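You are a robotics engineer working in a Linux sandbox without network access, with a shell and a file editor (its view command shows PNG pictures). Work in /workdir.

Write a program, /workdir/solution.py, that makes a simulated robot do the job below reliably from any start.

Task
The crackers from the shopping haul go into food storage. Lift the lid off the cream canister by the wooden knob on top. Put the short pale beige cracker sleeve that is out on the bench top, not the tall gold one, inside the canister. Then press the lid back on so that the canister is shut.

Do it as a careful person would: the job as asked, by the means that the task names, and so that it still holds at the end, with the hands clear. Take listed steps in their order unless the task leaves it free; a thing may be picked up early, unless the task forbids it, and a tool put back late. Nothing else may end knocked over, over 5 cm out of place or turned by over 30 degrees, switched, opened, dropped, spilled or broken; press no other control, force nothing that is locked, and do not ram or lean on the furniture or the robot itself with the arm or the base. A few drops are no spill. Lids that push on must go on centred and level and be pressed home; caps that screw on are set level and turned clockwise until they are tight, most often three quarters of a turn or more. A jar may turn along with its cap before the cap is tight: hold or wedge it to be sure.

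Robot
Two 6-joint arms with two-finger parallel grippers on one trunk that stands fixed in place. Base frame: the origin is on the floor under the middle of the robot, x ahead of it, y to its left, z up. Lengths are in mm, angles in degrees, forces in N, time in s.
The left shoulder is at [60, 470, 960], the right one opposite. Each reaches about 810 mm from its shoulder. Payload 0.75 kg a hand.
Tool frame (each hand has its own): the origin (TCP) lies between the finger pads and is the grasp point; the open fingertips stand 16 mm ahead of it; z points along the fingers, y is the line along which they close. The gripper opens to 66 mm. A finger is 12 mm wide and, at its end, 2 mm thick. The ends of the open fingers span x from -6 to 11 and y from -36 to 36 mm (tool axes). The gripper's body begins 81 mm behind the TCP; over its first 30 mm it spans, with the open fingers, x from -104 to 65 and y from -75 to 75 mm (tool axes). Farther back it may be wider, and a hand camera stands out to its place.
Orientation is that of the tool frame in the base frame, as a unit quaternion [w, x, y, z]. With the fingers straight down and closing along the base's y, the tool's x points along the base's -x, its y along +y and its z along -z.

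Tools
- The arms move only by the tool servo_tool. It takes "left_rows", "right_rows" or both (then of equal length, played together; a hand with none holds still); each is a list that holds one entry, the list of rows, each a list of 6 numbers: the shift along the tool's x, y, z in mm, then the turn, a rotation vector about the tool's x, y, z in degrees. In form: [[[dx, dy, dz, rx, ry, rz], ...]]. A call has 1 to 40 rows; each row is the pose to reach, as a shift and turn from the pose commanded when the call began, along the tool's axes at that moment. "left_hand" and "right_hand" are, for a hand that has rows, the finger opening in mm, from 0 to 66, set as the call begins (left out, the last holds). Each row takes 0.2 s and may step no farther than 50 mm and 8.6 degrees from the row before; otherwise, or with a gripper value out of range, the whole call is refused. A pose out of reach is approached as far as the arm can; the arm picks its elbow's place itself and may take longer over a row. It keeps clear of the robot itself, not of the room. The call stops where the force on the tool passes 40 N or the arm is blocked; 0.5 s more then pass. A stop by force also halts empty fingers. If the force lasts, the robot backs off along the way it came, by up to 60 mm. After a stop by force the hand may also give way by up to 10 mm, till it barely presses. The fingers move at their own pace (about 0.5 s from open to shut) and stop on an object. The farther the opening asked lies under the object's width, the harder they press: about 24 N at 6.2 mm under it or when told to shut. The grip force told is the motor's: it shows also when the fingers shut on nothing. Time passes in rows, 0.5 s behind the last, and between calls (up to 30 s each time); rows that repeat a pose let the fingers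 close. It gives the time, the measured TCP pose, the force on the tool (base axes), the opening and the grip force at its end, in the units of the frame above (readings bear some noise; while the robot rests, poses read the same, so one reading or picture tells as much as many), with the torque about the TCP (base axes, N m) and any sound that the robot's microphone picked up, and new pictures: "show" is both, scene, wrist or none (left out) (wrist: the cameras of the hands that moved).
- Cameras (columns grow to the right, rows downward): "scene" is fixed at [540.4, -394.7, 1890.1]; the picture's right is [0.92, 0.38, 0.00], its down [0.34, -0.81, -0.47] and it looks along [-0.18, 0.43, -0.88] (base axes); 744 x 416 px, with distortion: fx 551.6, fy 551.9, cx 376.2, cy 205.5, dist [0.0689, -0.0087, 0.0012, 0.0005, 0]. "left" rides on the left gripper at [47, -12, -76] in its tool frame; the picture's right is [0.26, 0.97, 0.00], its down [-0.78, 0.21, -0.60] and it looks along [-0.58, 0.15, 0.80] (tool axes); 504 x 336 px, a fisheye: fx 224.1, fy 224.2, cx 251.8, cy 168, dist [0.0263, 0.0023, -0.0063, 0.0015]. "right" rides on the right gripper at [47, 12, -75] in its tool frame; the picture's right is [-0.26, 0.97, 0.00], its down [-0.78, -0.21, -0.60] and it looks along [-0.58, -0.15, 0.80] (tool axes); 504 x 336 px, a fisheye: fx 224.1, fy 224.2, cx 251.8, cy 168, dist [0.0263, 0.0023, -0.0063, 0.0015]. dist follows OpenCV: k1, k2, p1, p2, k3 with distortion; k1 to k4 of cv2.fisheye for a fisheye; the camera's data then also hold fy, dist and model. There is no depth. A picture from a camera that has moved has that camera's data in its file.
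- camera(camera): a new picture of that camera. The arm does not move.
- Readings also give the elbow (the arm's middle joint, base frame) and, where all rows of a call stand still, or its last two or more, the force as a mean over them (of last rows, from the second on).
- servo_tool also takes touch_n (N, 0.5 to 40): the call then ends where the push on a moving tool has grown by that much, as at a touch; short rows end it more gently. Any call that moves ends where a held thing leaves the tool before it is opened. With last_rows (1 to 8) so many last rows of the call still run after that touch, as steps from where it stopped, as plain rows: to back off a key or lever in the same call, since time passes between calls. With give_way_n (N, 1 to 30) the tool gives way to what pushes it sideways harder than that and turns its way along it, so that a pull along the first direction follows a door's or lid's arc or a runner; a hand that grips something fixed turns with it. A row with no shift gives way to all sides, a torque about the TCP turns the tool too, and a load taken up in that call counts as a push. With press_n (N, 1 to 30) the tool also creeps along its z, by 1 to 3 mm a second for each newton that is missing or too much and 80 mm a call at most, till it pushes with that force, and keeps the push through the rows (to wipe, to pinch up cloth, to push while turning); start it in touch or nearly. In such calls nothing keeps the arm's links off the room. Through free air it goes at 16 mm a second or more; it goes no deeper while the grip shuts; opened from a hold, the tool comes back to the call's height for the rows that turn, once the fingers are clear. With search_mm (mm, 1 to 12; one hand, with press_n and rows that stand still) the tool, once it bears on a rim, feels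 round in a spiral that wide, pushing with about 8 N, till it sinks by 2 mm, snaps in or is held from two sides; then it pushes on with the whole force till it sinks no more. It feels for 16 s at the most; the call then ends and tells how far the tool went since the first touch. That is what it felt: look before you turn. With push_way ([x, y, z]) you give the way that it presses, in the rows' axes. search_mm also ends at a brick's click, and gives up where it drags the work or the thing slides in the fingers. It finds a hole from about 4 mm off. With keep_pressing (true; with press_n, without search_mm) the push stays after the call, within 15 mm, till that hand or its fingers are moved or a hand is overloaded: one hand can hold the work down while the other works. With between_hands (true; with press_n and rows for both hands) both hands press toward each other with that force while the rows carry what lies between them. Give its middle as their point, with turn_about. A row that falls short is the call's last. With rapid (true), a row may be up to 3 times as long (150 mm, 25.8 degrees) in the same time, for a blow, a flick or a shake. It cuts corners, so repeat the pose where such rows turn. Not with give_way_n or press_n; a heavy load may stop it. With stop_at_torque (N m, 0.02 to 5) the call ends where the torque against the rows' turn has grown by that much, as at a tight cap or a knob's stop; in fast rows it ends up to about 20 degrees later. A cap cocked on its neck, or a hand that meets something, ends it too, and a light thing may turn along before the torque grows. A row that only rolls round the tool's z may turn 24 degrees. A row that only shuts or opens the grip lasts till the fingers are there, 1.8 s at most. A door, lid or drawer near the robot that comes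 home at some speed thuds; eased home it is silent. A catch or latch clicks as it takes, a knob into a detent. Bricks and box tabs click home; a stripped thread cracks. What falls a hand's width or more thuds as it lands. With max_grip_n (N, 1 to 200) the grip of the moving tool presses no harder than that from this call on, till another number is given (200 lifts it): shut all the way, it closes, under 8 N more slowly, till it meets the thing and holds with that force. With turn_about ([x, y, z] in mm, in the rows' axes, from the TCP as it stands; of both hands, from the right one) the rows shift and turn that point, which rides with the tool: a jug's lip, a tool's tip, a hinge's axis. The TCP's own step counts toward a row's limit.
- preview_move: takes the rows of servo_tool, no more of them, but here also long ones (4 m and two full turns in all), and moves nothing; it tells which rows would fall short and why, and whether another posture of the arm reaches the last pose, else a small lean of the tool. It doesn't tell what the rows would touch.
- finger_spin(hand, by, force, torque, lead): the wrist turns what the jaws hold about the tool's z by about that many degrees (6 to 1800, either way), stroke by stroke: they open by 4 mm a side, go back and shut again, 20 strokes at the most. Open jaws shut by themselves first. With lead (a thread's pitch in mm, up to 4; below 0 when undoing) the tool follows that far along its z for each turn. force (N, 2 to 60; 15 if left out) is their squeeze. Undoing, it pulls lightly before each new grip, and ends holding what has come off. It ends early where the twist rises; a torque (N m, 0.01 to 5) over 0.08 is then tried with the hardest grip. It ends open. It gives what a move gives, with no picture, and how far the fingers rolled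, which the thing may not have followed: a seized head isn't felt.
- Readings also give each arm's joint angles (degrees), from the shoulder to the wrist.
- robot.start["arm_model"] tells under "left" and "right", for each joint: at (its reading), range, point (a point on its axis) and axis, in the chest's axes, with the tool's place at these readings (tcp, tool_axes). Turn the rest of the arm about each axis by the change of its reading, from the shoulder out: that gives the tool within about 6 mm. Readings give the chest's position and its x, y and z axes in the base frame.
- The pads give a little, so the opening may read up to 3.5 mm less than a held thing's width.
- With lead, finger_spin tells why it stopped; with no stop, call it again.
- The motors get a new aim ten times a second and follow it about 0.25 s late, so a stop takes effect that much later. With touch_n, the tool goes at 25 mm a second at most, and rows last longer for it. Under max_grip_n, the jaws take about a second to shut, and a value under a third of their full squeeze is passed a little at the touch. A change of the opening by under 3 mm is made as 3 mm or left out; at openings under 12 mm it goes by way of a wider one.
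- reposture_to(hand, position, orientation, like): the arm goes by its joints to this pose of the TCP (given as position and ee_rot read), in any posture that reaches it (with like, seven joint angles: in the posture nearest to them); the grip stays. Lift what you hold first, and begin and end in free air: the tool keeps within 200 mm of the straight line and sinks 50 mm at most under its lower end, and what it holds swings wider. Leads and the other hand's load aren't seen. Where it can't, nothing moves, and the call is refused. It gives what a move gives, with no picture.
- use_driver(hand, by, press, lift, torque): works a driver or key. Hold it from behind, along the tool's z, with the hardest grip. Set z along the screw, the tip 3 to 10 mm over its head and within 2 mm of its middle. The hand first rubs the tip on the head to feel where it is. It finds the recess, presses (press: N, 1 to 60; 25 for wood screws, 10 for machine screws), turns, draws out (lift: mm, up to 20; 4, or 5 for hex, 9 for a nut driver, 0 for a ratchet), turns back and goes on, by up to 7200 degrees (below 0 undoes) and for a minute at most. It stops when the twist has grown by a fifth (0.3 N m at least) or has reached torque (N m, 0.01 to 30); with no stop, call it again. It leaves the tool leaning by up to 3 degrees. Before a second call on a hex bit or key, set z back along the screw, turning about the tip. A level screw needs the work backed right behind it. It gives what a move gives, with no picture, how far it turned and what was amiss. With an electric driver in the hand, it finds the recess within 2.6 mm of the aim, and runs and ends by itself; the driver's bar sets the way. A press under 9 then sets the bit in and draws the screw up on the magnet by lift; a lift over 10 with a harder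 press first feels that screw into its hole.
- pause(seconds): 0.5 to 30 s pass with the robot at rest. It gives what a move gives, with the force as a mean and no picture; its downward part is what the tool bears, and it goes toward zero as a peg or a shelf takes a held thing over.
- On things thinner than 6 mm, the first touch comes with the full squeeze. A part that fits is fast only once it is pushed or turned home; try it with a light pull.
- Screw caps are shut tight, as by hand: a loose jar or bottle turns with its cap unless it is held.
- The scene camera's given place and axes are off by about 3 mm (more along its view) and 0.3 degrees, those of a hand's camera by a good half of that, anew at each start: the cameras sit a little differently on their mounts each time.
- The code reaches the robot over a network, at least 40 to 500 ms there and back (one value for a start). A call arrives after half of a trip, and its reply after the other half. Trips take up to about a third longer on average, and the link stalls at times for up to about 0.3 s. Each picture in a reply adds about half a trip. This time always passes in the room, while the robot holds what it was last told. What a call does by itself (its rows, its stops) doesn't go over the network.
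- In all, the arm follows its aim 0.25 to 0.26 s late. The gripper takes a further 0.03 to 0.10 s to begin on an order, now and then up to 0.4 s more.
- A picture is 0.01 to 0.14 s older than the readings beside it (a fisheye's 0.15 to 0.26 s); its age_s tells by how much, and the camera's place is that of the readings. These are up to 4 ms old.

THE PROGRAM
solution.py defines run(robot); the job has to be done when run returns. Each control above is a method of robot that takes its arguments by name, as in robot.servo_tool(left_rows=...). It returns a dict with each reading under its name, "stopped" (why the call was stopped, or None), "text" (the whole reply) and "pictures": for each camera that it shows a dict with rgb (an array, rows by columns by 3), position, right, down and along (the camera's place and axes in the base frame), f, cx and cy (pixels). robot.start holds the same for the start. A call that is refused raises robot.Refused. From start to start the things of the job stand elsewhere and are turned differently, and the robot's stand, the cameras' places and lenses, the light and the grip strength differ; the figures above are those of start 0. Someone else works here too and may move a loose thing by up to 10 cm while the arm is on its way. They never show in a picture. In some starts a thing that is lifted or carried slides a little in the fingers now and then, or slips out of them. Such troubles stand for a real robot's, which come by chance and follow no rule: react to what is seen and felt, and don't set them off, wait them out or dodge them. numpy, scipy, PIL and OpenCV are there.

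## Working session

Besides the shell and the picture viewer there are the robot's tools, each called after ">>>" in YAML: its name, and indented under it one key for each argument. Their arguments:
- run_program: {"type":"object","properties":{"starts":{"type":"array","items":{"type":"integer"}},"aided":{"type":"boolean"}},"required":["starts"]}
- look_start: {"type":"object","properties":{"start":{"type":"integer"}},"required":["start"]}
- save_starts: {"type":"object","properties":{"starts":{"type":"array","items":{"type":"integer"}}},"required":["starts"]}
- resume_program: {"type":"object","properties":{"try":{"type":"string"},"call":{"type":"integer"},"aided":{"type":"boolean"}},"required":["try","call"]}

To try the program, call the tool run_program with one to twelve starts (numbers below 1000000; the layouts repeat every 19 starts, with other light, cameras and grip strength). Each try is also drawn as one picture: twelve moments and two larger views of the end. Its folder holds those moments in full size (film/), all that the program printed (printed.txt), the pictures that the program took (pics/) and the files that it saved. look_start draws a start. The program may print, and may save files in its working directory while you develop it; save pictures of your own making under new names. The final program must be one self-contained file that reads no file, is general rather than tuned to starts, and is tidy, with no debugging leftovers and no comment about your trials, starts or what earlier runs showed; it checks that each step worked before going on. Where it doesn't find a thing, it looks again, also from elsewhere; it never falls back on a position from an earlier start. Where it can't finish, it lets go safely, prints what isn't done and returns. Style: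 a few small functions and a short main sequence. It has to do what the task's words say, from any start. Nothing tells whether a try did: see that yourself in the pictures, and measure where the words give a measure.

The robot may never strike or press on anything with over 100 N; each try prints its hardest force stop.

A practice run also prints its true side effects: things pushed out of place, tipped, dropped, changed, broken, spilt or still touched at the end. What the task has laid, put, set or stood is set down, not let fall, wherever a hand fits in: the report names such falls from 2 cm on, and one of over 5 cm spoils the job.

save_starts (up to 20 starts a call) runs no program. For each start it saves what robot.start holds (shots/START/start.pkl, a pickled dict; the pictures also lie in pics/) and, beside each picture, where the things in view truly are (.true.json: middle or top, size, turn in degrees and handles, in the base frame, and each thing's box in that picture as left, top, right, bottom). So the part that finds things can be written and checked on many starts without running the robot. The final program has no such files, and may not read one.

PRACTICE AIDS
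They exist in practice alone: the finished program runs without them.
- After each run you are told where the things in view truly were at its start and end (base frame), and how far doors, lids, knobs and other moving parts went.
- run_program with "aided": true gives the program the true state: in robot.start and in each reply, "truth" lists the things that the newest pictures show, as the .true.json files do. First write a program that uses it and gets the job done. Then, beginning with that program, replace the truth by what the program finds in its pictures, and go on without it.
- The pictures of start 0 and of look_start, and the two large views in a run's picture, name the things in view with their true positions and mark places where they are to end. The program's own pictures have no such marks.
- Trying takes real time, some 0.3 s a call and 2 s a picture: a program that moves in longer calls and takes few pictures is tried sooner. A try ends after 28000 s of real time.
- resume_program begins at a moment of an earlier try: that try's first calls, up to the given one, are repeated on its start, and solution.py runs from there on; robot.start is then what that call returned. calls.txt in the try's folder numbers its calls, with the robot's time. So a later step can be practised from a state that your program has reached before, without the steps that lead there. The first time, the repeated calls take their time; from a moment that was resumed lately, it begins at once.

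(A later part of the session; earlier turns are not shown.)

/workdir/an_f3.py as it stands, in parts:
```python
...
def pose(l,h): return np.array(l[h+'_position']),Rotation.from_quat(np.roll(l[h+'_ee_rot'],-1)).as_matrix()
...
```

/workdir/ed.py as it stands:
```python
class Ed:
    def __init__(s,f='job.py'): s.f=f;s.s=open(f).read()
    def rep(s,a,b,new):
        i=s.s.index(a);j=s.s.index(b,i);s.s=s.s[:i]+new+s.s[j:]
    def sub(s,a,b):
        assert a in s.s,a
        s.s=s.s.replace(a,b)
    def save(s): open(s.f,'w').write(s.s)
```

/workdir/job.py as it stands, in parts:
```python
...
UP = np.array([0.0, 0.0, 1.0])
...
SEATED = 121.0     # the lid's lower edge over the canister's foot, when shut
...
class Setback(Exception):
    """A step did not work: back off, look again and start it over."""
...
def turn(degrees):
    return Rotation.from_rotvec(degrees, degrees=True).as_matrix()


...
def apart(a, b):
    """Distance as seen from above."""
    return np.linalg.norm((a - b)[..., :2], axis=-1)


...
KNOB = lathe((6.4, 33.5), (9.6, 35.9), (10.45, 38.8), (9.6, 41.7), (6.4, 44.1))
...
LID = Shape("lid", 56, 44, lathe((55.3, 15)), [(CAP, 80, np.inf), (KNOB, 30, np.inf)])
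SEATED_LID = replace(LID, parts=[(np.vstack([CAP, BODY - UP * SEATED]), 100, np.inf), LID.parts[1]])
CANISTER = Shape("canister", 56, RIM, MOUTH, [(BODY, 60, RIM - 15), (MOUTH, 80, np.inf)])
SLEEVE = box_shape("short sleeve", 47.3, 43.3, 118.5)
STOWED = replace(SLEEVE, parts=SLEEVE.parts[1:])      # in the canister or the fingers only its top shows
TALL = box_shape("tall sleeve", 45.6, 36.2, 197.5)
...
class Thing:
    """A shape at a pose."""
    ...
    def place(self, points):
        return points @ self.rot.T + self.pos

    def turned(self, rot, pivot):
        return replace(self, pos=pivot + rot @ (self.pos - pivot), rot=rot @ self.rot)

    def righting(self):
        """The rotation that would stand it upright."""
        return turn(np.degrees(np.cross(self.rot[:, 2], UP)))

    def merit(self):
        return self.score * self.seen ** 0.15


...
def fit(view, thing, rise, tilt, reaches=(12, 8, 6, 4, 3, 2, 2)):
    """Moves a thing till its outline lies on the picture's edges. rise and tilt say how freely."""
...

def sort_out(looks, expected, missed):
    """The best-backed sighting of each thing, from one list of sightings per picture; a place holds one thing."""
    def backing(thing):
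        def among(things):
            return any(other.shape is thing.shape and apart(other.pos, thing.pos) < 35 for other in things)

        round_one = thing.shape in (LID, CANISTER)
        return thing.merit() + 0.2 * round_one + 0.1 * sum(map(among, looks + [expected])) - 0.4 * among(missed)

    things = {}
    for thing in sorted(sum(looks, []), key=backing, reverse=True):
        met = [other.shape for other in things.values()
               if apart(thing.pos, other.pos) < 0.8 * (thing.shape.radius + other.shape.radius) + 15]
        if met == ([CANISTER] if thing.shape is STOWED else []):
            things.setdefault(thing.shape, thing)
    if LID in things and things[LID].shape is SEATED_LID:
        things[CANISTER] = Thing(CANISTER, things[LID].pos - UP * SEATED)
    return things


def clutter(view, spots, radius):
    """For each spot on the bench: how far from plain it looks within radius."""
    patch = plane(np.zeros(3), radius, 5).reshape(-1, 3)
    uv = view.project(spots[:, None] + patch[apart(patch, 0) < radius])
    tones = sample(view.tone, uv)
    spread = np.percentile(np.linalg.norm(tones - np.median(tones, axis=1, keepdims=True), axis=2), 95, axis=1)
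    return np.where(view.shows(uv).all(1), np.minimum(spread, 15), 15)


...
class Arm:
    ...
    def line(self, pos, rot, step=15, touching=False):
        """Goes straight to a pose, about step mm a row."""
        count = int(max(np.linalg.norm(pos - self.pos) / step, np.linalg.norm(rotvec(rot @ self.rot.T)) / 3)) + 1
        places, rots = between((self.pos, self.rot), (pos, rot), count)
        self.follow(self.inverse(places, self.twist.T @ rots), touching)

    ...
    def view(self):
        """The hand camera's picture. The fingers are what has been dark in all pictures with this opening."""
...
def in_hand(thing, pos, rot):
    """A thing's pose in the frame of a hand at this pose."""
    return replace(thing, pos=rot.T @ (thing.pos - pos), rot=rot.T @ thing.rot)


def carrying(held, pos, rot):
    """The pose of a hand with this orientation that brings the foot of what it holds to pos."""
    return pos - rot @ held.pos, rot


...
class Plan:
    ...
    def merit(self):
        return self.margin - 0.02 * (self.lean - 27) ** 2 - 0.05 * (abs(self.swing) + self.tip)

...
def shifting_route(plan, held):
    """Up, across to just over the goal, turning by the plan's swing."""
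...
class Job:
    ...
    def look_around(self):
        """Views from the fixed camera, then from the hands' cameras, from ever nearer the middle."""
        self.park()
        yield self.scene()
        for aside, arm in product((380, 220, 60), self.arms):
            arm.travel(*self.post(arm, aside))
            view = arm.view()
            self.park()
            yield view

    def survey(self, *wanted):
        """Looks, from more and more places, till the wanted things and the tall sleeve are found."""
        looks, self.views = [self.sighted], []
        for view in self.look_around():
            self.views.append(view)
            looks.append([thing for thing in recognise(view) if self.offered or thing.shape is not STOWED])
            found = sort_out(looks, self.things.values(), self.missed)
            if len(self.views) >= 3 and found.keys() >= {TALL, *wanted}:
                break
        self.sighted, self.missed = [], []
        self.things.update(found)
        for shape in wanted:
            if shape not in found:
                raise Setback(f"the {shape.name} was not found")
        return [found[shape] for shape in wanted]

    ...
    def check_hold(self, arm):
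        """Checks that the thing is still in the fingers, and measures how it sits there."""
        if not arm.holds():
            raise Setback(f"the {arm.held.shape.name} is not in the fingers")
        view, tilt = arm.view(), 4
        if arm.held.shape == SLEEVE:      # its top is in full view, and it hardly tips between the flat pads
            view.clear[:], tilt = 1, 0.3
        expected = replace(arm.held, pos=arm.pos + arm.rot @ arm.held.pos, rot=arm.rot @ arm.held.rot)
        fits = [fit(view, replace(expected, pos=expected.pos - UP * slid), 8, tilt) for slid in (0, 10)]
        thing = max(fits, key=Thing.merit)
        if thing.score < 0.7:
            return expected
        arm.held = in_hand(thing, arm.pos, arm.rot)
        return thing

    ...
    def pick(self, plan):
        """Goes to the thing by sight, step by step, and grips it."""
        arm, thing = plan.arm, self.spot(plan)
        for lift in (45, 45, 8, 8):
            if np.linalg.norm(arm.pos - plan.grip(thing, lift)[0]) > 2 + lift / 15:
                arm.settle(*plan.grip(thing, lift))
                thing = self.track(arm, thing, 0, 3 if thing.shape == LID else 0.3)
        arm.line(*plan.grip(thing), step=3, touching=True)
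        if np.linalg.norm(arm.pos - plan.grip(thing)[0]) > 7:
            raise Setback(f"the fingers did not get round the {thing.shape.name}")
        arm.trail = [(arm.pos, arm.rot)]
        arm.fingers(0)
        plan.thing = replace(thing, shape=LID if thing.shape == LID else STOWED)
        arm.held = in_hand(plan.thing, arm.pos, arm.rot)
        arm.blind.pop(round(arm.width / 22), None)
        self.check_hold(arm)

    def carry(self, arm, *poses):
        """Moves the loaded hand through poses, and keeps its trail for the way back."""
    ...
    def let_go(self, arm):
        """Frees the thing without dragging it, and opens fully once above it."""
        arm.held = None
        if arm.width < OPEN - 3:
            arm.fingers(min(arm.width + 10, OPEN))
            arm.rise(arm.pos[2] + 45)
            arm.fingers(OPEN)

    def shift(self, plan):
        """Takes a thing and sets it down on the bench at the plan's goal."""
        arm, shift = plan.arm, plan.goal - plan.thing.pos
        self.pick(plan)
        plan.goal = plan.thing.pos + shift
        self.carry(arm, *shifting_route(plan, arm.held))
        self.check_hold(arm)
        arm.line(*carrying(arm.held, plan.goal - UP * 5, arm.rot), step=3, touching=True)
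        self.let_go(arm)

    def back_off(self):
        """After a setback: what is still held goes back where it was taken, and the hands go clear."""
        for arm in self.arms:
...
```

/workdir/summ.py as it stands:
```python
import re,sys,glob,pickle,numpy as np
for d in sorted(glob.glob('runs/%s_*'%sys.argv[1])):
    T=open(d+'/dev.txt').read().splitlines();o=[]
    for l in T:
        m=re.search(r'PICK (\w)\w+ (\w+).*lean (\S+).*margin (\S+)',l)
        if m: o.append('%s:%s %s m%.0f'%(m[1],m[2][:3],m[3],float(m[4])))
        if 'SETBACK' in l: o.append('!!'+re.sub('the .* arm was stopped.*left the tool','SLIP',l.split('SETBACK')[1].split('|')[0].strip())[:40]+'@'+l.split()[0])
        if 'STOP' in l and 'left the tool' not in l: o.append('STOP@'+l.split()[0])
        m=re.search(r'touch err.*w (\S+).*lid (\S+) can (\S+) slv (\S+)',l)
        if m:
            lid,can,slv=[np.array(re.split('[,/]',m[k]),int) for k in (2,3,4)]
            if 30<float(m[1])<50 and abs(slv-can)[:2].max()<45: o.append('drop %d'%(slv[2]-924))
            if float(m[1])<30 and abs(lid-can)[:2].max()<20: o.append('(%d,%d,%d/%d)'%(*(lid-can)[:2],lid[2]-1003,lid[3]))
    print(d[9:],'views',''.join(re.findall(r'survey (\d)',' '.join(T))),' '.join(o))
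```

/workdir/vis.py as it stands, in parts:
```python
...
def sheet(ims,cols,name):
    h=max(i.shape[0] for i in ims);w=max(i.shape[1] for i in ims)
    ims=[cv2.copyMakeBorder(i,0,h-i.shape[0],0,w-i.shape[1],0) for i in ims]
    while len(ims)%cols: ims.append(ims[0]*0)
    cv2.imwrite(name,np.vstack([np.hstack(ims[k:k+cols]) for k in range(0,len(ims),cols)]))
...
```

View /workdir/view/a.png

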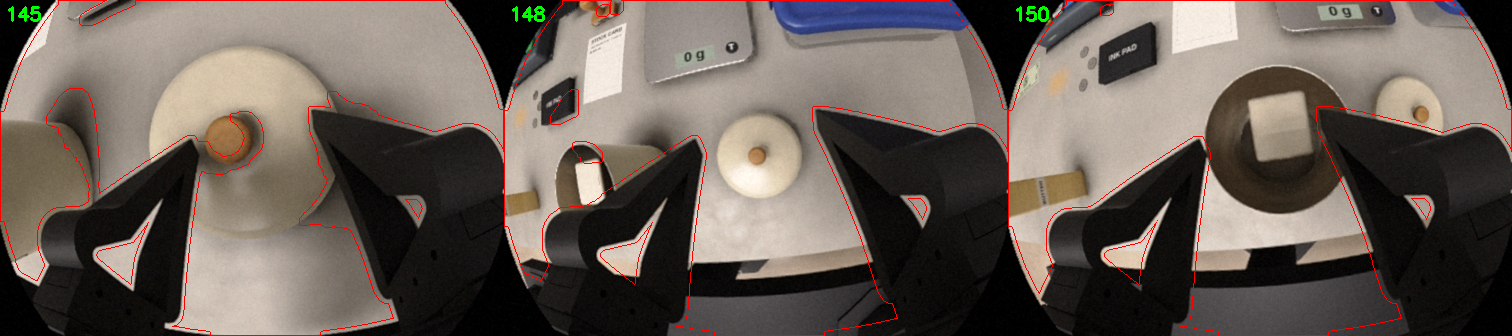

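```bash
cd /workdir; cat > e3.py <<'E'
from ed import Ed
e=Ed()
e.rep('''        view, tilt = arm.view(), 4
''','''        arm.held = in_hand(thing, arm.pos, arm.rot)
        return thing''','''        view = arm.view()
        expected = replace(arm.held, pos=arm.pos + arm.rot @ arm.held.pos, rot=arm.rot @ arm.held.rot)
        poses = [expected, replace(expected, pos=expected.pos - UP * 10)]
        if expected.shape == LID:      # it can tip about its knob
            knob = expected.place(KNOB.mean(0))
            poses += [expected.turned(turn(arm.rot[:, 1] * angle), knob) for angle in (12, -12, 24, -24)]
        else:                          # its top is in full view, and it hardly tips between the flat pads
            view.clear[:] = 1
        thing = max((fit(view, pose, 8, 4 if pose.shape == LID else 0.3) for pose in poses), key=Thing.merit)
        if thing.score < 0.7:
            raise Setback(f"the {thing.shape.name} does not sit in the fingers as it should")
''')
e.sub('''        self.check_hold(arm)
        self.carry(arm, shifting_route(plan, arm.held)[1])
''','''        level = self.check_hold(arm).righting() @ arm.rot
        self.carry(arm, carrying(arm.held, plan.goal + UP * 42, level))
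''')
e.rep('def sort_out(looks, expected, missed):','def clutter','''def sort_out(looks, expected, missed):
    """The best-backed sighting of each thing, from one list of sightings per picture; a place holds one thing."""
    def backed(thing):
        def among(things):
            return any(other.shape is thing.shape and apart(other.pos, thing.pos) < 35 for other in things)

        backing = 0.1 * sum(map(among, looks + [expected])) - 0.4 * among(missed)
        return replace(thing, score=thing.merit() + backing + 0.2 * (thing.shape in (LID, CANISTER)))

    things = {}
    for thing in sorted(map(backed, sum(looks, [])), key=lambda thing: -thing.score):
        met = [other.shape for other in things.values()
               if apart(thing.pos, other.pos) < 0.8 * (thing.shape.radius + other.shape.radius) + 15]
        if met == ([CANISTER] if thing.shape is STOWED else []):
            things.setdefault(thing.shape, thing)
    if LID in things and things[LID].shape is SEATED_LID:
        things[CANISTER] = replace(things[LID], shape=CANISTER, pos=things[LID].pos - UP * SEATED)
    return things


''')
e.sub('''till the wanted things and the tall sleeve are found."""''','''till the tall sleeve is found and the wanted things are sure."""''')
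e.sub('''            if len(self.views) >= 3 and found.keys() >= {TALL, *wanted}:
''','''            sure = {shape for shape, thing in found.items() if thing.score > 1 or shape is TALL}
            if len(self.views) >= 3 and sure >= {TALL, *wanted}:
''')
e.sub('''        arm.line(*carrying(arm.held, plan.goal - UP * 5, arm.rot), step=3, touching=True)
        self.let_go(arm)
''','''        arm.line(*carrying(arm.held, plan.goal - UP * 5, arm.rot), step=3, touching=True)
        self.let_go(arm)
        shape = LID if plan.thing.shape == LID else SLEEVE
        self.things[shape] = Thing(shape, plan.goal)
''')
e.save()
E
python e3.py; awk 'length>120{print NR": "$0}' job.py; grep -E "survey" runs/028_start88/dev.txt | cut -c1-215; ls runs/027_start88/pics/*.png | sed 's/.*\///; s/.png//' | tail -48 | tr '\n' ' '
```

```text
 10 survey 3 views 4.3s lid [400 -86 981] 0.82; short [379 115 860] 0.92; tall  [381 272 860] 0.86; canis [400 -86 860] 0.00  | lid 401,-95,1003/0 can 401,-95,927/0 slv 381,105,920/0
 40 survey 3 views 4.3s lid [ 414 -286  860] 0.75; short [379 115 860] 0.95; tall  [383 271 860] 0.84; canis [400 -88 860] 0.95  | lid 402,-283,882/0 can 400,-96,927/0 slv 381,105,920/0
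 45 survey 3 views 4.4s lid [ 416 -283  860] 0.79; short [379 115 860] 0.93; tall  [381 271 860] 0.63; canis [400 -88 860] 0.95  | lid 402,-283,882/0 can 400,-96,927/0 slv 381,105,920/0
 74 survey 3 views 4.5s lid [ 416 -289  860] 0.82; short [321  -2 860] 0.94; tall  [383 271 860] 0.87; canis [400 -88 860] 0.95  | lid 402,-283,882/0 can 400,-96,927/0 slv 321,-12,920/0
133 survey 7 views 10.1s lid [ 415 -287  860] 0.79; short [403 -82 860] 1.00; tall  [383 271 860] 0.87; canis [398 -83 860] 0.95  | lid 402,-283,882/0 can 399,-89,927/0 slv 406,-88,924/0
138 survey 3 views 3.7s lid [ 415 -286  860] 0.82; short [403 -82 860] 1.00; tall  [382 271 860] 0.87; canis [398 -83 860] 0.95  | lid 402,-283,882/0 can 399,-89,927/0 slv 406,-88,924/0
184 survey 3 views 4.5s lid [399 -82 981] 0.84; short [401 374 860] 0.78; tall  [383 270 860] 0.85; canis [399 -82 860] 0.00  | lid 401,-92,1003/0 can 401,-92,927/0 slv 407,-89,924/0
126_right 129_right 138_scene 140_left 142_right 143_scene 145_left 147_right 150_left 154_right 159_left 165_right 171_right 175_right 178_right 181_right 185_right 187_right 190_right 192_right 195_right 197_scene 198_right 200_right 208_right 210_right 216_right 218_right 225_right 238_scene 240_left 242_right 245_right 249_right 251_right 255_right 258_right 261_right 265_right 267_right 270_right 273_scene 274_right 276_right 280_right 289_scene 291_left 293_right 
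```

```bash
cd /workdir; python - <<'E'
import cv2
from vis import sheet
ims=[]
for n in (195,198,200,208,216,225):
    im=cv2.imread(f'runs/027_start88/pics/{n}_right.png')[:290,60:440].copy();cv2.putText(im,str(n),(5,20),0,.6,(0,0,255),2);ims.append(im)
sheet(ims,3,'view/a.png')
E
sed -n '150,185p' runs/027_start88/calls.txt | cut -c1-110 | head -8
```

```text
150 446.3 s servo_tool
151 446.4 s camera
152 448.9 s servo_tool
153 449.1 s camera
154 451.5 s servo_tool
155 452.7 s servo_tool
156 453.0 s camera
157 454.4 s servo_tool
```

View /workdir/view/a.png

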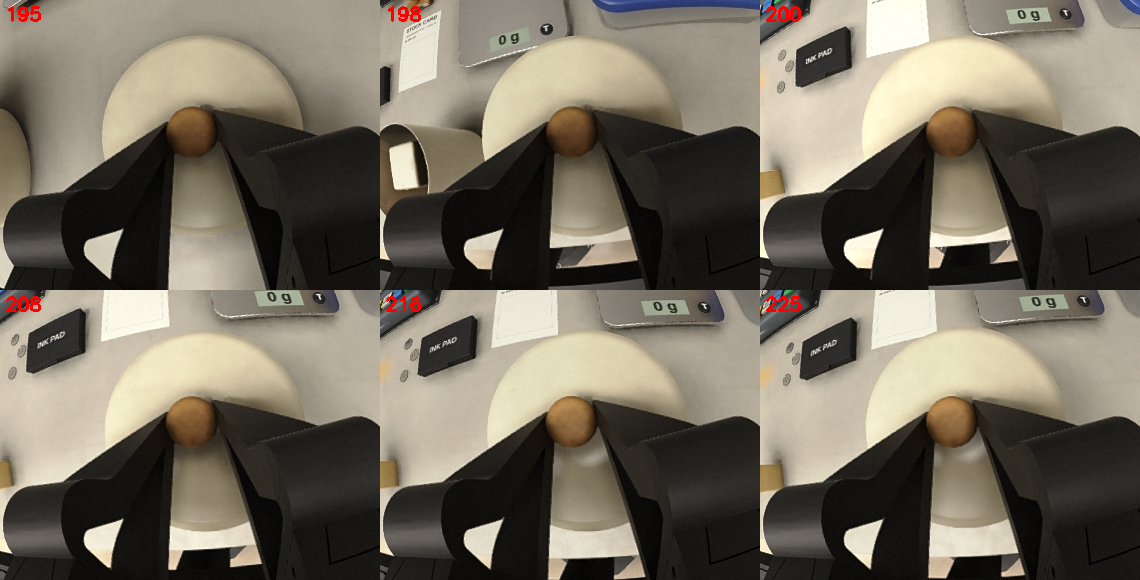

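>>> run_program:
  starts: [86,95,88,96,97,98,99,100,101,102,103,104]
  aided: true

```text
start 86: the program ran to its end; ended at 483 s after 176 calls; force stops 0; side effects: none; picture: runs/029_start86/film.png
truly, at the start (base frame, mm): canister middle [401.0, -145.0, 927.0], turned -90.0 degrees; chicken cracker sleeve middle [381.0, 55.0, 920.0], turned -90.0 degrees; lid middle [401.0, -145.0, 1003.0], turned -90.0 degrees; butter cracker sleeve middle [391.0, 225.0, 959.0], turned -90.0 degrees; flap middle [578.0, 656.0, 1072.0], turned to -0.0 degrees (shut 0.0, open 170.0); butter cracker box middle [578.0, 656.0, 966.0], turned 84.0 degrees; bench scale tare button middle [564.0, -305.0, 879.0], slid to -0.0 (shut 0.0, open 2.0); flap middle [668.0, 627.0, 1050.0], turned to -0.0 degrees (shut 0.0, open 170.0); clip middle [612.0, -365.0, 928.0], turned to 0.0 degrees (shut 0.0, open 100.0); cash drawer middle [417.0, 420.0, 749.0], slid to 0.0 (shut 0.0, open 270.0)
truly, at the end (base frame, mm): canister middle [403.0, -145.0, 927.0], turned -90.0 degrees; butter cracker sleeve middle [391.0, 225.0, 959.0], turned -90.0 degrees; lid middle [403.0, -145.0, 1003.0], turned -90.0 degrees; clip middle [612.0, -365.0, 928.0], turned to 0.0 degrees (shut 0.0, open 100.0); flap middle [578.0, 656.0, 1072.0], turned to -0.0 degrees (shut 0.0, open 170.0); bench scale tare button middle [564.0, -305.0, 879.0], slid to -0.0 (shut 0.0, open 2.0); large food tub lid middle [620.0, -510.0, 936.0], turned -87.0 degrees
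truly, parts that move: flap turns from 0 (shut) to 170 (open) degrees: -0 at the start, -0 to -0 on the way, -0 at the end; bench scale tare button slides from 0 (shut) to 2 (open) mm: -0 at the start, -0 to -0 on the way, -0 at the end; flap turns from 0 (shut) to 170 (open) degrees: -0 at the start, -0 to -0 on the way, -0 at the end; clip turns from 0 (shut) to 100 (open) degrees: 0 at the start, 0 to 0 on the way, 0 at the end; cash drawer slides from 0 (shut) to 270 (open) mm: 0 at the start, 0 to 0 on the way, 0 at the end; flap turns from 0 (shut) to 170 (open) degrees: -0 at the start, -0 to -0 on the way, -0 at the end; ink pad lid turns from 0 (shut) to 180 (open) degrees: -0 at the start, -0 to -0 on the way, -0 at the end; cash key slides from 0 (shut) to 3 (open) mm: -0 at the start, -0 to -0 on the way, -0 at the end

start 95: the program ran to its end; ended at 498 s after 178 calls; force stops 0; side effects: none; picture: runs/029_start95/film.png
truly, at the start (base frame, mm): canister middle [501.0, -45.0, 927.0], turned -90.0 degrees; chicken cracker sleeve middle [481.0, 155.0, 920.0], turned -90.0 degrees; lid middle [501.0, -45.0, 1003.0], turned -90.0 degrees; butter cracker sleeve middle [491.0, 325.0, 959.0], turned -90.0 degrees
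truly, at the end (base frame, mm): canister middle [505.0, -43.0, 927.0], turned -87.0 degrees; butter cracker sleeve middle [491.0, 325.0, 959.0], turned -90.0 degrees; lid middle [504.0, -43.0, 1002.0], turned -90.0 degrees
truly, parts that move: clip turns from 0 (shut) to 100 (open) degrees: 0 at the start, 0 to 0 on the way, 0 at the end; ink pad lid turns from 0 (shut) to 180 (open) degrees: -0 at the start, -0 to -0 on the way, -0 at the end; bench scale tare button slides from 0 (shut) to 2 (open) mm: -0 at the start, -0 to -0 on the way, -0 at the end; print key slides from 0 (shut) to 3 (open) mm: -0 at the start, -0 to -0 on the way, -0 at the end; right bench cupboard door turns from 0 (shut) to 108 (open) degrees: 0 at the start, 0 to 0 on the way, 0 at the end; cash key slides from 0 (shut) to 3 (open) mm: -0 at the start, -0 to -0 on the way, -0 at the end; total key slides from 0 (shut) to 3 (open) mm: -0 at the start, -0 to -0 on the way, -0 at the end; no sale key slides from 0 (shut) to 3 (open) mm: -0 at the start, -0 to -0 on the way, -0 at the end

start 88: the program ran to its end; ended at 420 s after 166 calls; force stops 0; side effects: none; picture: runs/029_start88/film.png
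truly, at the start (base frame, mm): canister middle [401.0, -95.0, 927.0], turned -90.0 degrees; chicken cracker sleeve middle [381.0, 105.0, 920.0], turned -90.0 degrees; lid middle [401.0, -95.0, 1003.0], turned -90.0 degrees; butter cracker sleeve middle [391.0, 275.0, 959.0], turned -90.0 degrees; flap middle [578.0, 706.0, 1072.0], turned to -0.0 degrees (shut 0.0, open 170.0); butter cracker box middle [578.0, 706.0, 966.0], turned 84.0 degrees; flap middle [668.0, 677.0, 1050.0], turned to -0.0 degrees (shut 0.0, open 170.0); cash drawer middle [417.0, 470.0, 749.0], slid to 0.0 (shut 0.0, open 270.0)
truly, at the end (base frame, mm): canister middle [401.0, -93.0, 927.0], turned -90.0 degrees; butter cracker sleeve middle [391.0, 275.0, 959.0], turned -90.0 degrees; lid middle [401.0, -93.0, 1003.0], turned -93.0 degrees; clip middle [612.0, -315.0, 928.0], turned to 0.0 degrees (shut 0.0, open 100.0); large food tub lid middle [620.0, -460.0, 936.0], turned -87.0 degrees; bench scale tare button middle [564.0, -255.0, 879.0], slid to -0.0 (shut 0.0, open 2.0); flap middle [578.0, 706.0, 1072.0], turned to -0.0 degrees (shut 0.0, open 170.0); coin middle [570.0, 240.0, 861.0], turned 60.0 degrees
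truly, parts that move: flap turns from 0 (shut) to 170 (open) degrees: -0 at the start, -0 to -0 on the way, -0 at the end; flap turns from 0 (shut) to 170 (open) degrees: -0 at the start, -0 to -0 on the way, -0 at the end; cash drawer slides from 0 (shut) to 270 (open) mm: 0 at the start, 0 to 0 on the way, 0 at the end; flap turns from 0 (shut) to 170 (open) degrees: -0 at the start, -0 to -0 on the way, -0 at the end; bench scale tare button slides from 0 (shut) to 2 (open) mm: -0 at the start, -0 to -0 on the way, -0 at the end; clip turns from 0 (shut) to 100 (open) degrees: 0 at the start, 0 to 0 on the way, 0 at the end; ink pad lid turns from 0 (shut) to 180 (open) degrees: -0 at the start, -0 to -0 on the way, -0 at the end; print key slides from 0 (shut) to 3 (open) mm: -0 at the start, -0 to -0 on the way, -0 at the end

start 96: the program ran to its end; ended at 410 s after 173 calls; force stops 0; side effects: none; picture: runs/029_start96/film.png
truly, at the start (base frame, mm): canister middle [401.0, -45.0, 927.0], turned -90.0 degrees; chicken cracker sleeve middle [381.0, 155.0, 920.0], turned -90.0 degrees; lid middle [401.0, -45.0, 1003.0], turned -90.0 degrees; butter cracker sleeve middle [391.0, 325.0, 959.0], turned -90.0 degrees; large food tub lid middle [620.0, -410.0, 936.0], turned -87.0 degrees; large food tub middle [620.0, -410.0, 899.0], turned -87.0 degrees; ink pad lid middle [583.0, 175.0, 876.0], turned to -0.0 degrees (shut 0.0, open 180.0)
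truly, at the end (base frame, mm): canister middle [406.0, -48.0, 927.0], turned -91.0 degrees; butter cracker sleeve middle [391.0, 325.0, 959.0], turned -90.0 degrees; lid middle [406.0, -48.0, 1003.0], turned -92.0 degrees; large food tub lid middle [620.0, -410.0, 936.0], turned -87.0 degrees; coin middle [570.0, 290.0, 861.0], turned 60.0 degrees; clip middle [612.0, -265.0, 928.0], turned to 0.0 degrees (shut 0.0, open 100.0)
truly, parts that move: ink pad lid turns from 0 (shut) to 180 (open) degrees: -0 at the start, -0 to -0 on the way, -0 at the end; clip turns from 0 (shut) to 100 (open) degrees: 0 at the start, 0 to 0 on the way, 0 at the end; print key slides from 0 (shut) to 3 (open) mm: -0 at the start, -0 to -0 on the way, -0 at the end; bench scale tare button slides from 0 (shut) to 2 (open) mm: -0 at the start, -0 to -0 on the way, -0 at the end; cash key slides from 0 (shut) to 3 (open) mm: -0 at the start, -0 to -0 on the way, -0 at the end; total key slides from 0 (shut) to 3 (open) mm: -0 at the start, -0 to -0 on the way, -0 at the end; no sale key slides from 0 (shut) to 3 (open) mm: -0 at the start, -0 to -0 on the way, -0 at the end; right bench cupboard door turns from 0 (shut) to 108 (open) degrees: 0 at the start, 0 to 0 on the way, 0 at the end

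start 97: the program ran to its end; ended at 575 s after 241 calls; force stops 0; side effects: none; picture: runs/029_start97/film.png
truly, at the start (base frame, mm): canister middle [501.0, -45.0, 927.0], turned -90.0 degrees; chicken cracker sleeve middle [481.0, 155.0, 920.0], turned -90.0 degrees; lid middle [501.0, -45.0, 1003.0], turned -90.0 degrees; butter cracker sleeve middle [491.0, 325.0, 959.0], turned -90.0 degrees
truly, at the end (base frame, mm): canister middle [503.0, -42.0, 927.0], turned -91.0 degrees; butter cracker sleeve middle [491.0, 325.0, 959.0], turned -90.0 degrees; lid middle [503.0, -42.0, 1003.0], turned -95.0 degrees
truly, parts that move: clip turns from 0 (shut) to 100 (open) degrees: 0 at the start, 0 to 0 on the way, 0 at the end; bench scale tare button slides from 0 (shut) to 2 (open) mm: -0 at the start, -0 to -0 on the way, -0 at the end; ink pad lid turns from 0 (shut) to 180 (open) degrees: -0 at the start, -0 to -0 on the way, -0 at the end; print key slides from 0 (shut) to 3 (open) mm: -0 at the start, -0 to -0 on the way, -0 at the end; right bench cupboard door turns from 0 (shut) to 108 (open) degrees: 0 at the start, 0 to 0 on the way, 0 at the end; cash key slides from 0 (shut) to 3 (open) mm: -0 at the start, -0 to -0 on the way, -0 at the end; total key slides from 0 (shut) to 3 (open) mm: -0 at the start, -0 to -0 on the way, -0 at the end; no sale key slides from 0 (shut) to 3 (open) mm: -0 at the start, -0 to -0 on the way, -0 at the end
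Starting over: the lid did not snap home

start 98: the program ran to its end; ended at 460 s after 165 calls; force stops 0; side effects: none; picture: runs/029_start98/film.png
truly, at the start (base frame, mm): canister middle [551.0, -95.0, 927.0], turned -90.0 degrees; chicken cracker sleeve middle [531.0, 105.0, 920.0], turned -90.0 degrees; lid middle [551.0, -95.0, 1003.0], turned -90.0 degrees; butter cracker sleeve middle [541.0, 275.0, 959.0], turned -90.0 degrees
truly, at the end (base frame, mm): canister middle [549.0, -93.0, 927.0], turned -90.0 degrees; butter cracker sleeve middle [541.0, 275.0, 959.0], turned -90.0 degrees; lid middle [549.0, -93.0, 1003.0], turned -90.0 degrees
truly, parts that move: bench scale tare button slides from 0 (shut) to 2 (open) mm: -0 at the start, -0 to -0 on the way, -0 at the end; clip turns from 0 (shut) to 100 (open) degrees: 0 at the start, 0 to 0 on the way, 0 at the end; ink pad lid turns from 0 (shut) to 180 (open) degrees: -0 at the start, -0 to -0 on the way, -0 at the end; print key slides from 0 (shut) to 3 (open) mm: -0 at the start, -0 to -0 on the way, -0 at the end; right bench cupboard door turns from 0 (shut) to 108 (open) degrees: 0 at the start, 0 to 0 on the way, 0 at the end; cash key slides from 0 (shut) to 3 (open) mm: -0 at the start, -0 to -0 on the way, -0 at the end; total key slides from 0 (shut) to 3 (open) mm: -0 at the start, -0 to -0 on the way, -0 at the end; no sale key slides from 0 (shut) to 3 (open) mm: -0 at the start, -0 to -0 on the way, -0 at the end

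start 99: the program ran to its end; ended at 443 s after 162 calls; force stops 0; side effects: none; picture: runs/029_start99/film.png
truly, at the start (base frame, mm): canister middle [401.0, -95.0, 927.0], turned -90.0 degrees; chicken cracker sleeve middle [381.0, 105.0, 920.0], turned -90.0 degrees; lid middle [401.0, -95.0, 1003.0], turned -90.0 degrees; butter cracker sleeve middle [391.0, 275.0, 959.0], turned -90.0 degrees; flap middle [578.0, 707.0, 1072.0], turned to -0.0 degrees (shut 0.0, open 170.0); butter cracker box middle [578.0, 707.0, 966.0], turned 84.0 degrees; flap middle [668.0, 677.0, 1050.0], turned to -0.0 degrees (shut 0.0, open 170.0); cash drawer middle [417.0, 470.0, 749.0], slid to 0.0 (shut 0.0, open 270.0)
truly, at the end (base frame, mm): canister middle [400.0, -93.0, 927.0], turned -90.0 degrees; butter cracker sleeve middle [391.0, 275.0, 959.0], turned -90.0 degrees; lid middle [400.0, -93.0, 1003.0], turned -92.0 degrees; clip middle [612.0, -315.0, 928.0], turned to 0.0 degrees (shut 0.0, open 100.0); large food tub lid middle [620.0, -460.0, 936.0], turned -87.0 degrees
truly, parts that move: flap turns from 0 (shut) to 170 (open) degrees: -0 at the start, -0 to -0 on the way, -0 at the end; flap turns from 0 (shut) to 170 (open) degrees: -0 at the start, -0 to -0 on the way, -0 at the end; cash drawer slides from 0 (shut) to 270 (open) mm: 0 at the start, 0 to 0 on the way, 0 at the end; flap turns from 0 (shut) to 170 (open) degrees: -0 at the start, -0 to -0 on the way, -0 at the end; clip turns from 0 (shut) to 100 (open) degrees: 0 at the start, 0 to 0 on the way, 0 at the end; ink pad lid turns from 0 (shut) to 180 (open) degrees: -0 at the start, -0 to -0 on the way, -0 at the end; bench scale tare button slides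 from 0 (shut) to 2 (open) mm: -0 at the start, -0 to -0 on the way, -0 at the end; right bench cupboard door turns from 0 (shut) to 108 (open) degrees: 0 at the start, 0 to 0 on the way, 0 at the end

start 100: the program ran to its end; ended at 406 s after 169 calls; force stops 0; side effects: none; picture: runs/029_start100/film.png
truly, at the start (base frame, mm): canister middle [451.0, -95.0, 927.0], turned -90.0 degrees; chicken cracker sleeve middle [431.0, 105.0, 920.0], turned -90.0 degrees; lid middle [451.0, -95.0, 1003.0], turned -90.0 degrees; butter cracker sleeve middle [441.0, 275.0, 959.0], turned -90.0 degrees; flap middle [628.0, 707.0, 1072.0], turned to -0.0 degrees (shut 0.0, open 170.0)
truly, at the end (base frame, mm): canister middle [452.0, -90.0, 927.0], turned -91.0 degrees; butter cracker sleeve middle [441.0, 275.0, 959.0], turned -90.0 degrees; lid middle [452.0, -90.0, 1003.0], turned -91.0 degrees
truly, parts that move: flap turns from 0 (shut) to 170 (open) degrees: -0 at the start, -0 to -0 on the way, -0 at the end; bench scale tare button slides from 0 (shut) to 2 (open) mm: -0 at the start, -0 to -0 on the way, -0 at the end; clip turns from 0 (shut) to 100 (open) degrees: 0 at the start, 0 to 0 on the way, 0 at the end; ink pad lid turns from 0 (shut) to 180 (open) degrees: -0 at the start, -0 to -0 on the way, -0 at the end; print key slides from 0 (shut) to 3 (open) mm: -0 at the start, -0 to -0 on the way, -0 at the end; right bench cupboard door turns from 0 (shut) to 108 (open) degrees: 0 at the start, 0 to 0 on the way, 0 at the end; cash key slides from 0 (shut) to 3 (open) mm: -0 at the start, -0 to -0 on the way, -0 at the end; total key slides from 0 (shut) to 3 (open) mm: -0 at the start, -0 to -0 on the way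, -0 at the end

start 101: the program ran to its end; ended at 465 s after 164 calls; force stops 0; side effects: none; picture: runs/029_start101/film.png
truly, at the start (base frame, mm): canister middle [401.0, -145.0, 927.0], turned -90.0 degrees; chicken cracker sleeve middle [381.0, 55.0, 920.0], turned -90.0 degrees; lid middle [401.0, -145.0, 1003.0], turned -90.0 degrees; butter cracker sleeve middle [391.0, 225.0, 959.0], turned -90.0 degrees; flap middle [578.0, 657.0, 1072.0], turned to -0.0 degrees (shut 0.0, open 170.0); butter cracker box middle [578.0, 657.0, 966.0], turned 84.0 degrees; flap middle [668.0, 627.0, 1050.0], turned to -0.0 degrees (shut 0.0, open 170.0); bench scale tare button middle [564.0, -305.0, 879.0], slid to -0.0 (shut 0.0, open 2.0); cash drawer middle [417.0, 420.0, 749.0], slid to 0.0 (shut 0.0, open 270.0); clip middle [612.0, -365.0, 928.0], turned to 0.0 degrees (shut 0.0, open 100.0)
truly, at the end (base frame, mm): canister middle [403.0, -147.0, 927.0], turned -90.0 degrees; butter cracker sleeve middle [391.0, 225.0, 959.0], turned -90.0 degrees; lid middle [403.0, -147.0, 1003.0], turned -87.0 degrees; clip middle [612.0, -365.0, 928.0], turned to 0.0 degrees (shut 0.0, open 100.0); flap middle [578.0, 657.0, 1072.0], turned to -0.0 degrees (shut 0.0, open 170.0); bench scale tare button middle [564.0, -305.0, 879.0], slid to -0.0 (shut 0.0, open 2.0); large food tub lid middle [620.0, -510.0, 936.0], turned -87.0 degrees
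truly, parts that move: flap turns from 0 (shut) to 170 (open) degrees: -0 at the start, -0 to -0 on the way, -0 at the end; flap turns from 0 (shut) to 170 (open) degrees: -0 at the start, -0 to -0 on the way, -0 at the end; bench scale tare button slides from 0 (shut) to 2 (open) mm: -0 at the start, -0 to -0 on the way, -0 at the end; cash drawer slides from 0 (shut) to 270 (open) mm: 0 at the start, 0 to 0 on the way, 0 at the end; clip turns from 0 (shut) to 100 (open) degrees: 0 at the start, 0 to 0 on the way, 0 at the end; flap turns from 0 (shut) to 170 (open) degrees: -0 at the start, -0 to -0 on the way, -0 at the end; ink pad lid turns from 0 (shut) to 180 (open) degrees: -0 at the start, -0 to -0 on the way, -0 at the end; right bench cupboard door turns from 0 (shut) to 108 (open) degrees: 0 at the start, 0 to 0 on the way, 0 at the end

start 102: the program ran to its end; ended at 464 s after 175 calls; force stops 0; side effects: none; picture: runs/029_start102/film.png
truly, at the start (base frame, mm): canister middle [501.0, -45.0, 927.0], turned -90.0 degrees; chicken cracker sleeve middle [481.0, 155.0, 920.0], turned -90.0 degrees; lid middle [501.0, -45.0, 1003.0], turned -90.0 degrees; butter cracker sleeve middle [491.0, 325.0, 959.0], turned -90.0 degrees
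truly, at the end (base frame, mm): canister middle [498.0, -44.0, 927.0], turned -90.0 degrees; butter cracker sleeve middle [491.0, 325.0, 959.0], turned -90.0 degrees; lid middle [498.0, -44.0, 1003.0], turned -91.0 degrees
truly, parts that move: bench scale tare button slides from 0 (shut) to 2 (open) mm: -0 at the start, -0 to -0 on the way, -0 at the end; clip turns from 0 (shut) to 100 (open) degrees: 0 at the start, 0 to 0 on the way, 0 at the end; ink pad lid turns from 0 (shut) to 180 (open) degrees: -0 at the start, -0 to -0 on the way, -0 at the end; right bench cupboard door turns from 0 (shut) to 108 (open) degrees: 0 at the start, 0 to 0 on the way, 0 at the end; cash key slides from 0 (shut) to 3 (open) mm: -0 at the start, -0 to -0 on the way, -0 at the end; total key slides from 0 (shut) to 3 (open) mm: -0 at the start, -0 to -0 on the way, -0 at the end; no sale key slides from 0 (shut) to 3 (open) mm: -0 at the start, -0 to -0 on the way, -0 at the end; print key slides from 0 (shut) to 3 (open) mm: -0 at the start, -0 to -0 on the way, -0 at the end

start 103: the program ran to its end; ended at 478 s after 203 calls; force stops 0; side effects: none; picture: runs/029_start103/film.png
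truly, at the start (base frame, mm): canister middle [451.0, -95.0, 927.0], turned -90.0 degrees; chicken cracker sleeve middle [431.0, 105.0, 920.0], turned -90.0 degrees; lid middle [451.0, -95.0, 1003.0], turned -90.0 degrees; butter cracker sleeve middle [441.0, 275.0, 959.0], turned -90.0 degrees; flap middle [628.0, 706.0, 1072.0], turned to -0.0 degrees (shut 0.0, open 170.0)
truly, at the end (base frame, mm): canister middle [451.0, -96.0, 927.0], turned -90.0 degrees; butter cracker sleeve middle [441.0, 275.0, 959.0], turned -90.0 degrees; lid middle [451.0, -96.0, 1003.0], turned -89.0 degrees
truly, parts that move: flap turns from 0 (shut) to 170 (open) degrees: -0 at the start, -0 to -0 on the way, -0 at the end; bench scale tare button slides from 0 (shut) to 2 (open) mm: -0 at the start, -0 to -0 on the way, -0 at the end; clip turns from 0 (shut) to 100 (open) degrees: 0 at the start, 0 to 0 on the way, 0 at the end; ink pad lid turns from 0 (shut) to 180 (open) degrees: -0 at the start, -0 to -0 on the way, -0 at the end; print key slides from 0 (shut) to 3 (open) mm: -0 at the start, -0 to -0 on the way, -0 at the end; right bench cupboard door turns from 0 (shut) to 108 (open) degrees: 0 at the start, 0 to 0 on the way, 0 at the end; cash key slides from 0 (shut) to 3 (open) mm: -0 at the start, -0 to -0 on the way, -0 at the end; total key slides from 0 (shut) to 3 (open) mm: -0 at the start, -0 to -0 on the way, -0 at the end
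Starting over: the right arm was stopped in row 8 (right hand): the held thing left the tool; the commanded pose is now the measured one

start 104: the program ran to its end; ended at 424 s after 170 calls; force stops 0; side effects: none; picture: runs/029_start104/film.png
truly, at the start (base frame, mm): canister middle [501.0, -45.0, 927.0], turned -90.0 degrees; chicken cracker sleeve middle [481.0, 155.0, 920.0], turned -90.0 degrees; lid middle [501.0, -45.0, 1003.0], turned -90.0 degrees; butter cracker sleeve middle [491.0, 325.0, 959.0], turned -90.0 degrees
truly, at the end (base frame, mm): canister middle [500.0, -42.0, 927.0], turned -90.0 degrees; butter cracker sleeve middle [491.0, 325.0, 959.0], turned -90.0 degrees; lid middle [500.0, -42.0, 1003.0], turned -93.0 degrees
truly, parts that move: clip turns from 0 (shut) to 100 (open) degrees: 0 at the start, 0 to 0 on the way, 0 at the end; bench scale tare button slides from 0 (shut) to 2 (open) mm: -0 at the start, -0 to -0 on the way, -0 at the end; ink pad lid turns from 0 (shut) to 180 (open) degrees: -0 at the start, -0 to -0 on the way, -0 at the end; right bench cupboard door turns from 0 (shut) to 108 (open) degrees: 0 at the start, 0 to 0 on the way, 0 at the end; cash key slides from 0 (shut) to 3 (open) mm: -0 at the start, -0 to -0 on the way, -0 at the end; total key slides from 0 (shut) to 3 (open) mm: -0 at the start, -0 to -0 on the way, -0 at the end; no sale key slides from 0 (shut) to 3 (open) mm: -0 at the start, -0 to -0 on the way, -0 at the end; clear key slides from 0 (shut) to 3 (open) mm: -0 at the start, -0 to -0 on the way, -0 at the end
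```

```bash
cd /workdir; python summ.py 029 | sed 's/r:lid [0-9+]* m[0-9]* l:sho [0-9+]* m[0-9]*//'; awk '$1>120' runs/029_start97/dev.txt | grep -v "see lid" | cut -c1-165 | sed 's/ slv.*//' | head -52
```

```text
start100 views 3333333  r:sho 30+22 m22 drop 13 r:lid 32+0 m22 (3,-1,10/4) (-1,1,34/5) (-1,1,3/0) (0,0,0/0)
start101 views 3333333  r:sho 30+12 m22 drop 9 r:lid 32+0 m22 (0,-1,4/1) (0,0,0/0)
start102 views 3333333  r:sho 37+22 m19 drop 13 r:lid 40+0 m22 (0,-1,2/0) (0,0,0/0)
start103 views 33333333  r:sho 30+22 m22 drop 2 r:lid 32+0 m22 !!SLIP; the commanded pose is now the meas@144 r:lid 32+0 m22 (1,-2,6/6) (0,0,0/1)
start104 views 3333333  r:sho 37+22 m20 drop 20 r:lid 40+0 m22 (0,1,5/5) (0,0,0/1)
start86 views 3336333  r:sho 30+12 m22 drop 7 r:lid 32+0 m22 (0,1,3/0) (0,0,0/0)
start88 views 3333333  r:sho 30+22 m22 drop 13 r:lid 32+0 m22 (0,1,5/1) (0,1,0/0)
start95 views 3333333  r:sho 37+22 m22 drop 5 r:lid 40+0 m18 (-2,0,13/2) (1,-1,37/1) (0,-1,1/1) (0,0,0/0)
start96 views 3333333  r:sho 30+22 m22 drop 11 r:lid 32+0 m22 (0,2,10/5) (0,0,33/6) (0,0,1/1) (0,0,0/0)
start97 views 33333333  r:sho 37+22 m19 drop 14 r:lid 40+0 m22 (0,3,10/5) (1,-1,36/6) (2,-2,11/3) (0,-3,40/2) (-2,-1,12/3) (-3,-2,37/2) !!the lid did not snap home@182 (-2,-1,46/4) r:lid 40+0 m22 (0,0,2/0) (0,0,0/0)
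start98 views 3333333  r:sho 52+22 m22 drop 15 r:lid 40+0 m22 (0,0,3/0) (0,0,0/0)
start99 views 3333333  r:sho 30+22 m22 drop 11 r:lid 32+0 m22 (1,0,2/1) (0,0,0/1)
123 survey 3 views 4.6s lid [ 505 -229  860] 1.43; short [510 -36 860] 1.40; tall  [489 326 860] 1.26; canis [500 -44 860] 1.49  | lid 502,-228,882/0 can 499,-44,927
126    see canister [501.  -54.3 845.5] r[-2.4 -1.   0. ] 0.99/1.00 tcp [ 466.1 -124.3 1124.2] q2 56  | lid 502,-228,882/0 can 499,-44,927/0
130    see canister [497.5 -44.1 849.3] r[-0. -0.  0.] 1.00/0.81 tcp [ 491.8  -47.7 1051.8] q2 49  | lid 502,-228,882/0 can 499,-44,927/0
134    see canister [497.2 -43.9 849.7] r[ 0. -0.  0.] 1.00/0.78 tcp [ 494.6  -50.3 1037.1] q2 51  | lid 502,-228,882/0 can 499,-44,927/0
135 PICK right lid az 68 lean 40+0 swing 0 margin 22.0 goal [497.4 -43.3 970.7]  | lid 502,-228,882/0 can 499,-44,927/0
147    touch err [-0.3  1.2  0.2] w 65.9 ['pop']  | lid 502,-228,882/0 can 499,-44,927/0
149    held lid [ 493.5 -227.3  851.3] r[-0.1 -0.1 -0.1] 1.00/0.48 in hand [-27.1  -0.9  36.1] w 19.5  | lid 499,-229,882/0 can 499,-44,927/0
152    held lid [ 495.3 -226.4 1010.9] r[0.1 0.7 0.1] 1.00/0.50 in hand [-26.8  -1.   36. ] w 19.5  | lid 499,-227,1043/0 can 499,-44,927/0
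154    held lid [ 498.7  -43.  1013. ] r[-0.2 -0.4 -0.4] 1.00/0.50 in hand [-27.3  -0.9  36.3] w 19.5  | lid 500,-43,1046/1 can 499,-44,927/0
156    settle err [ 0.7 -0.4  1.4] w 19.5 ['pop']  | lid 500,-44,1025/1 can 499,-44,927/0
157    settle err [-0.7 -0.6 -2.9] w 19.5 ['pop']  | lid 498,-44,1021/0 can 499,-44,927/0
158    settle err [ 0.3 -1.6 -1. ] w 19.5 ['pop']  | lid 499,-45,1023/0 can 499,-44,927/0
159    settle err [-0.5 -0.2  0.2] w 19.5 ['pop']  | lid 499,-44,1024/0 can 499,-44,927/0
160    touch err [-0.6  2.7  6.4] w 19.3 []  | lid 499,-42,1013/5 can 499,-45,928/1
161    held lid [497.  -44.2 980.6] r[-5.1 -0.2  0.3] 1.00/0.48 in hand [-29.9   0.2  33.4] w 19.3  | lid 499,-42,1013/5 can 499,-45,928/1
162    touch err [ 1.4 -0.5 -1.4] w 19.3 []  | lid 500,-46,1039/6 can 499,-45,927/0
163    held lid [ 498.8  -47.7 1006.3] r[-6.1  0.5 -0.6] 1.00/0.48 in hand [-29.4   0.4  33.2] w 19.3  | lid 500,-46,1039/6 can 499,-45,927/0
165    settle err [-1.4 -0.7  0.6] w 19.2 []  | lid 499,-48,1025/0 can 499,-45,927/0
166    settle err [-0.9 -1.1  1. ] w 19.2 []  | lid 499,-48,1025/0 can 499,-45,927/0
167    settle err [0.4 0.4 2.2] w 19.2 []  | lid 500,-47,1026/0 can 499,-45,927/0
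168    settle err [-0.4  0.6  2.3] w 19.2 []  | lid 499,-47,1027/1 can 499,-45,927/0
169    settle err [ 0.4  0.8 -1.1] w 19.2 []  | lid 500,-46,1023/1 can 499,-45,927/0
170    touch err [2.3 1.5 6.6] w 18.9 []  | lid 501,-46,1014/3 can 499,-44,928/0
171    held lid [497.8 -43.8 980.7] r[ 1.7  3.  -1.9] 0.99/0.49 in hand [-30.1  -1.2  32.2] w 18.9  | lid 501,-46,1014/3 can 499,-44,928/0
172    touch err [ 1.  -0.   2.4] w 18.9 []  | lid 500,-48,1043/2 can 500,-45,927/0
173    held lid [ 497.2  -46.2 1009.5] r[ 0.6  1.9 -0.9] 0.99/0.49 in hand [-30.   -0.9  32. ] w 18.9  | lid 500,-48,1043/2 can 500,-45,927/0
175    settle err [0.5 0.4 1.2] w 18.9 []  | lid 498,-46,1025/0 can 500,-45,927/0
176    settle err [ 0.8  0.8 -1.6] w 18.9 []  | lid 499,-45,1023/0 can 500,-45,927/0
177    settle err [1.5 0.7 1.6] w 18.9 []  | lid 499,-45,1026/1 can 500,-45,927/0
178    settle err [ 0.2 -0.1  1.6] w 18.9 []  | lid 498,-46,1026/0 can 500,-45,927/0
179    settle err [ 0.8 -0.5 -1.1] w 18.8 []  | lid 499,-46,1023/0 can 500,-45,927/0
180    touch err [1.2 1.  8. ] w 18.8 []  | lid 500,-44,1015/3 can 502,-43,929/2
181    held lid [498.5 -42.1 981.5] r[ 2.1 -2.3 -0.6] 0.99/0.49 in hand [-29.3  -0.8  33.2] w 18.8  | lid 500,-44,1015/4 can 502,-43,929/2
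182    touch err [-0.2 -0.5 -0.2] w 18.8 []  | lid 498,-46,1040/2 can 501,-44,927/0
182 SETBACK the lid did not snap home  | lid 498,-46,1040/2 can 501,-44,927/0
183    touch err [ 0.4 -0.5  1.8] w 18.8 []  | lid 499,-45,1049/4 can 501,-44,927/0
184    touch err [ 0.2 -1.1 -0.8] w 18.8 []  | lid 498,-230,1043/4 can 501,-44,927/0
185    touch err [-1.8  1.5  2.9] w 18.8 []  | lid 496,-229,886/4 can 501,-44,927/0
186    touch err [-1.   2.   4.3] w 18.8 []  | lid 498,-230,885/3 can 501,-44,927/0
197 survey 3 views 4.9s lid [ 501 -229  860] 1.42; short [510 -37 860] 1.40; tall  [489 326 860] 1.28; canis [501 -45 860] 1.59  | lid 498,-228,882/0 can 501,-44,927
200    see canister [503.1 -54.9 845. ] r[-2.5 -0.8  0. ] 1.00/1.00 tcp [ 469.5 -129.1 1130.9] q2 56  | lid 498,-228,882/0 can 501,-44,927/0
204    see canister [500.  -43.8 849.4] r[-0. -0.  0.] 1.00/0.82 tcp [ 495.5  -48.3 1049.1] q2 48  | lid 498,-228,882/0 can 501,-44,927/0
206    see canister [499.8 -44.4 849.7] r[ 0. -0.  0.] 1.00/0.79 tcp [ 496.1  -50.3 1037.8] q2 50  | lid 498,-228,882/0 can 501,-44,927/0
207 PICK right lid az 69 lean 40+0 swing 0 margin 22.0 goal [499.9 -43.8 970.7]  | lid 498,-228,882/0 can 501,-44,927/0
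218    touch err [-1.4  1.6  0.1] w 65.8 []  | lid 496,-227,882/0 can 501,-44,927/0
220    held lid [ 487.  -229.7  851.2] r[-0.2 -0.2  0.6] 1.00/0.46 in hand [-29.8  -0.9  33.8] w 18.2  | lid 492,-231,882/0 can 501,-44,927/0
223    held lid [ 491.  -224.9 1012.6] r[0.3 0.5 0.6] 1.00/0.46 in hand [-29.2  -1.1  34.3] w 18.2  | lid 494,-226,1045/0 can 501,-44,927/0
225    held lid [ 500.3  -44.3 1011.1] r[-0.4 -0.1 -0. ] 1.00/0.46 in hand [-29.4  -1.2  34.4] w 18.2  | lid 501,-44,1044/0 can 501,-44,927/0
227    settle err [-0.2 -0.6  0.4] w 18.2 []  | lid 502,-45,1024/0 can 501,-44,927/0
228    touch err [ 0.3 -0.  -1.9] w 18.2 []  | lid 502,-44,1005/0 can 502,-44,927/0
229    held lid [500.6 -44.  972.1] r[ 0.   0.3 -0.3] 1.00/0.45 in hand [-29.2  -0.8  34.1] w 18.2  | lid 502,-44,1005/0 can 502,-44,927/0
230    touch err [1.4 1.6 4.3] w 18.2 ['snap']  | lid 503,-42,1003/0 can 503,-42,927/0
```

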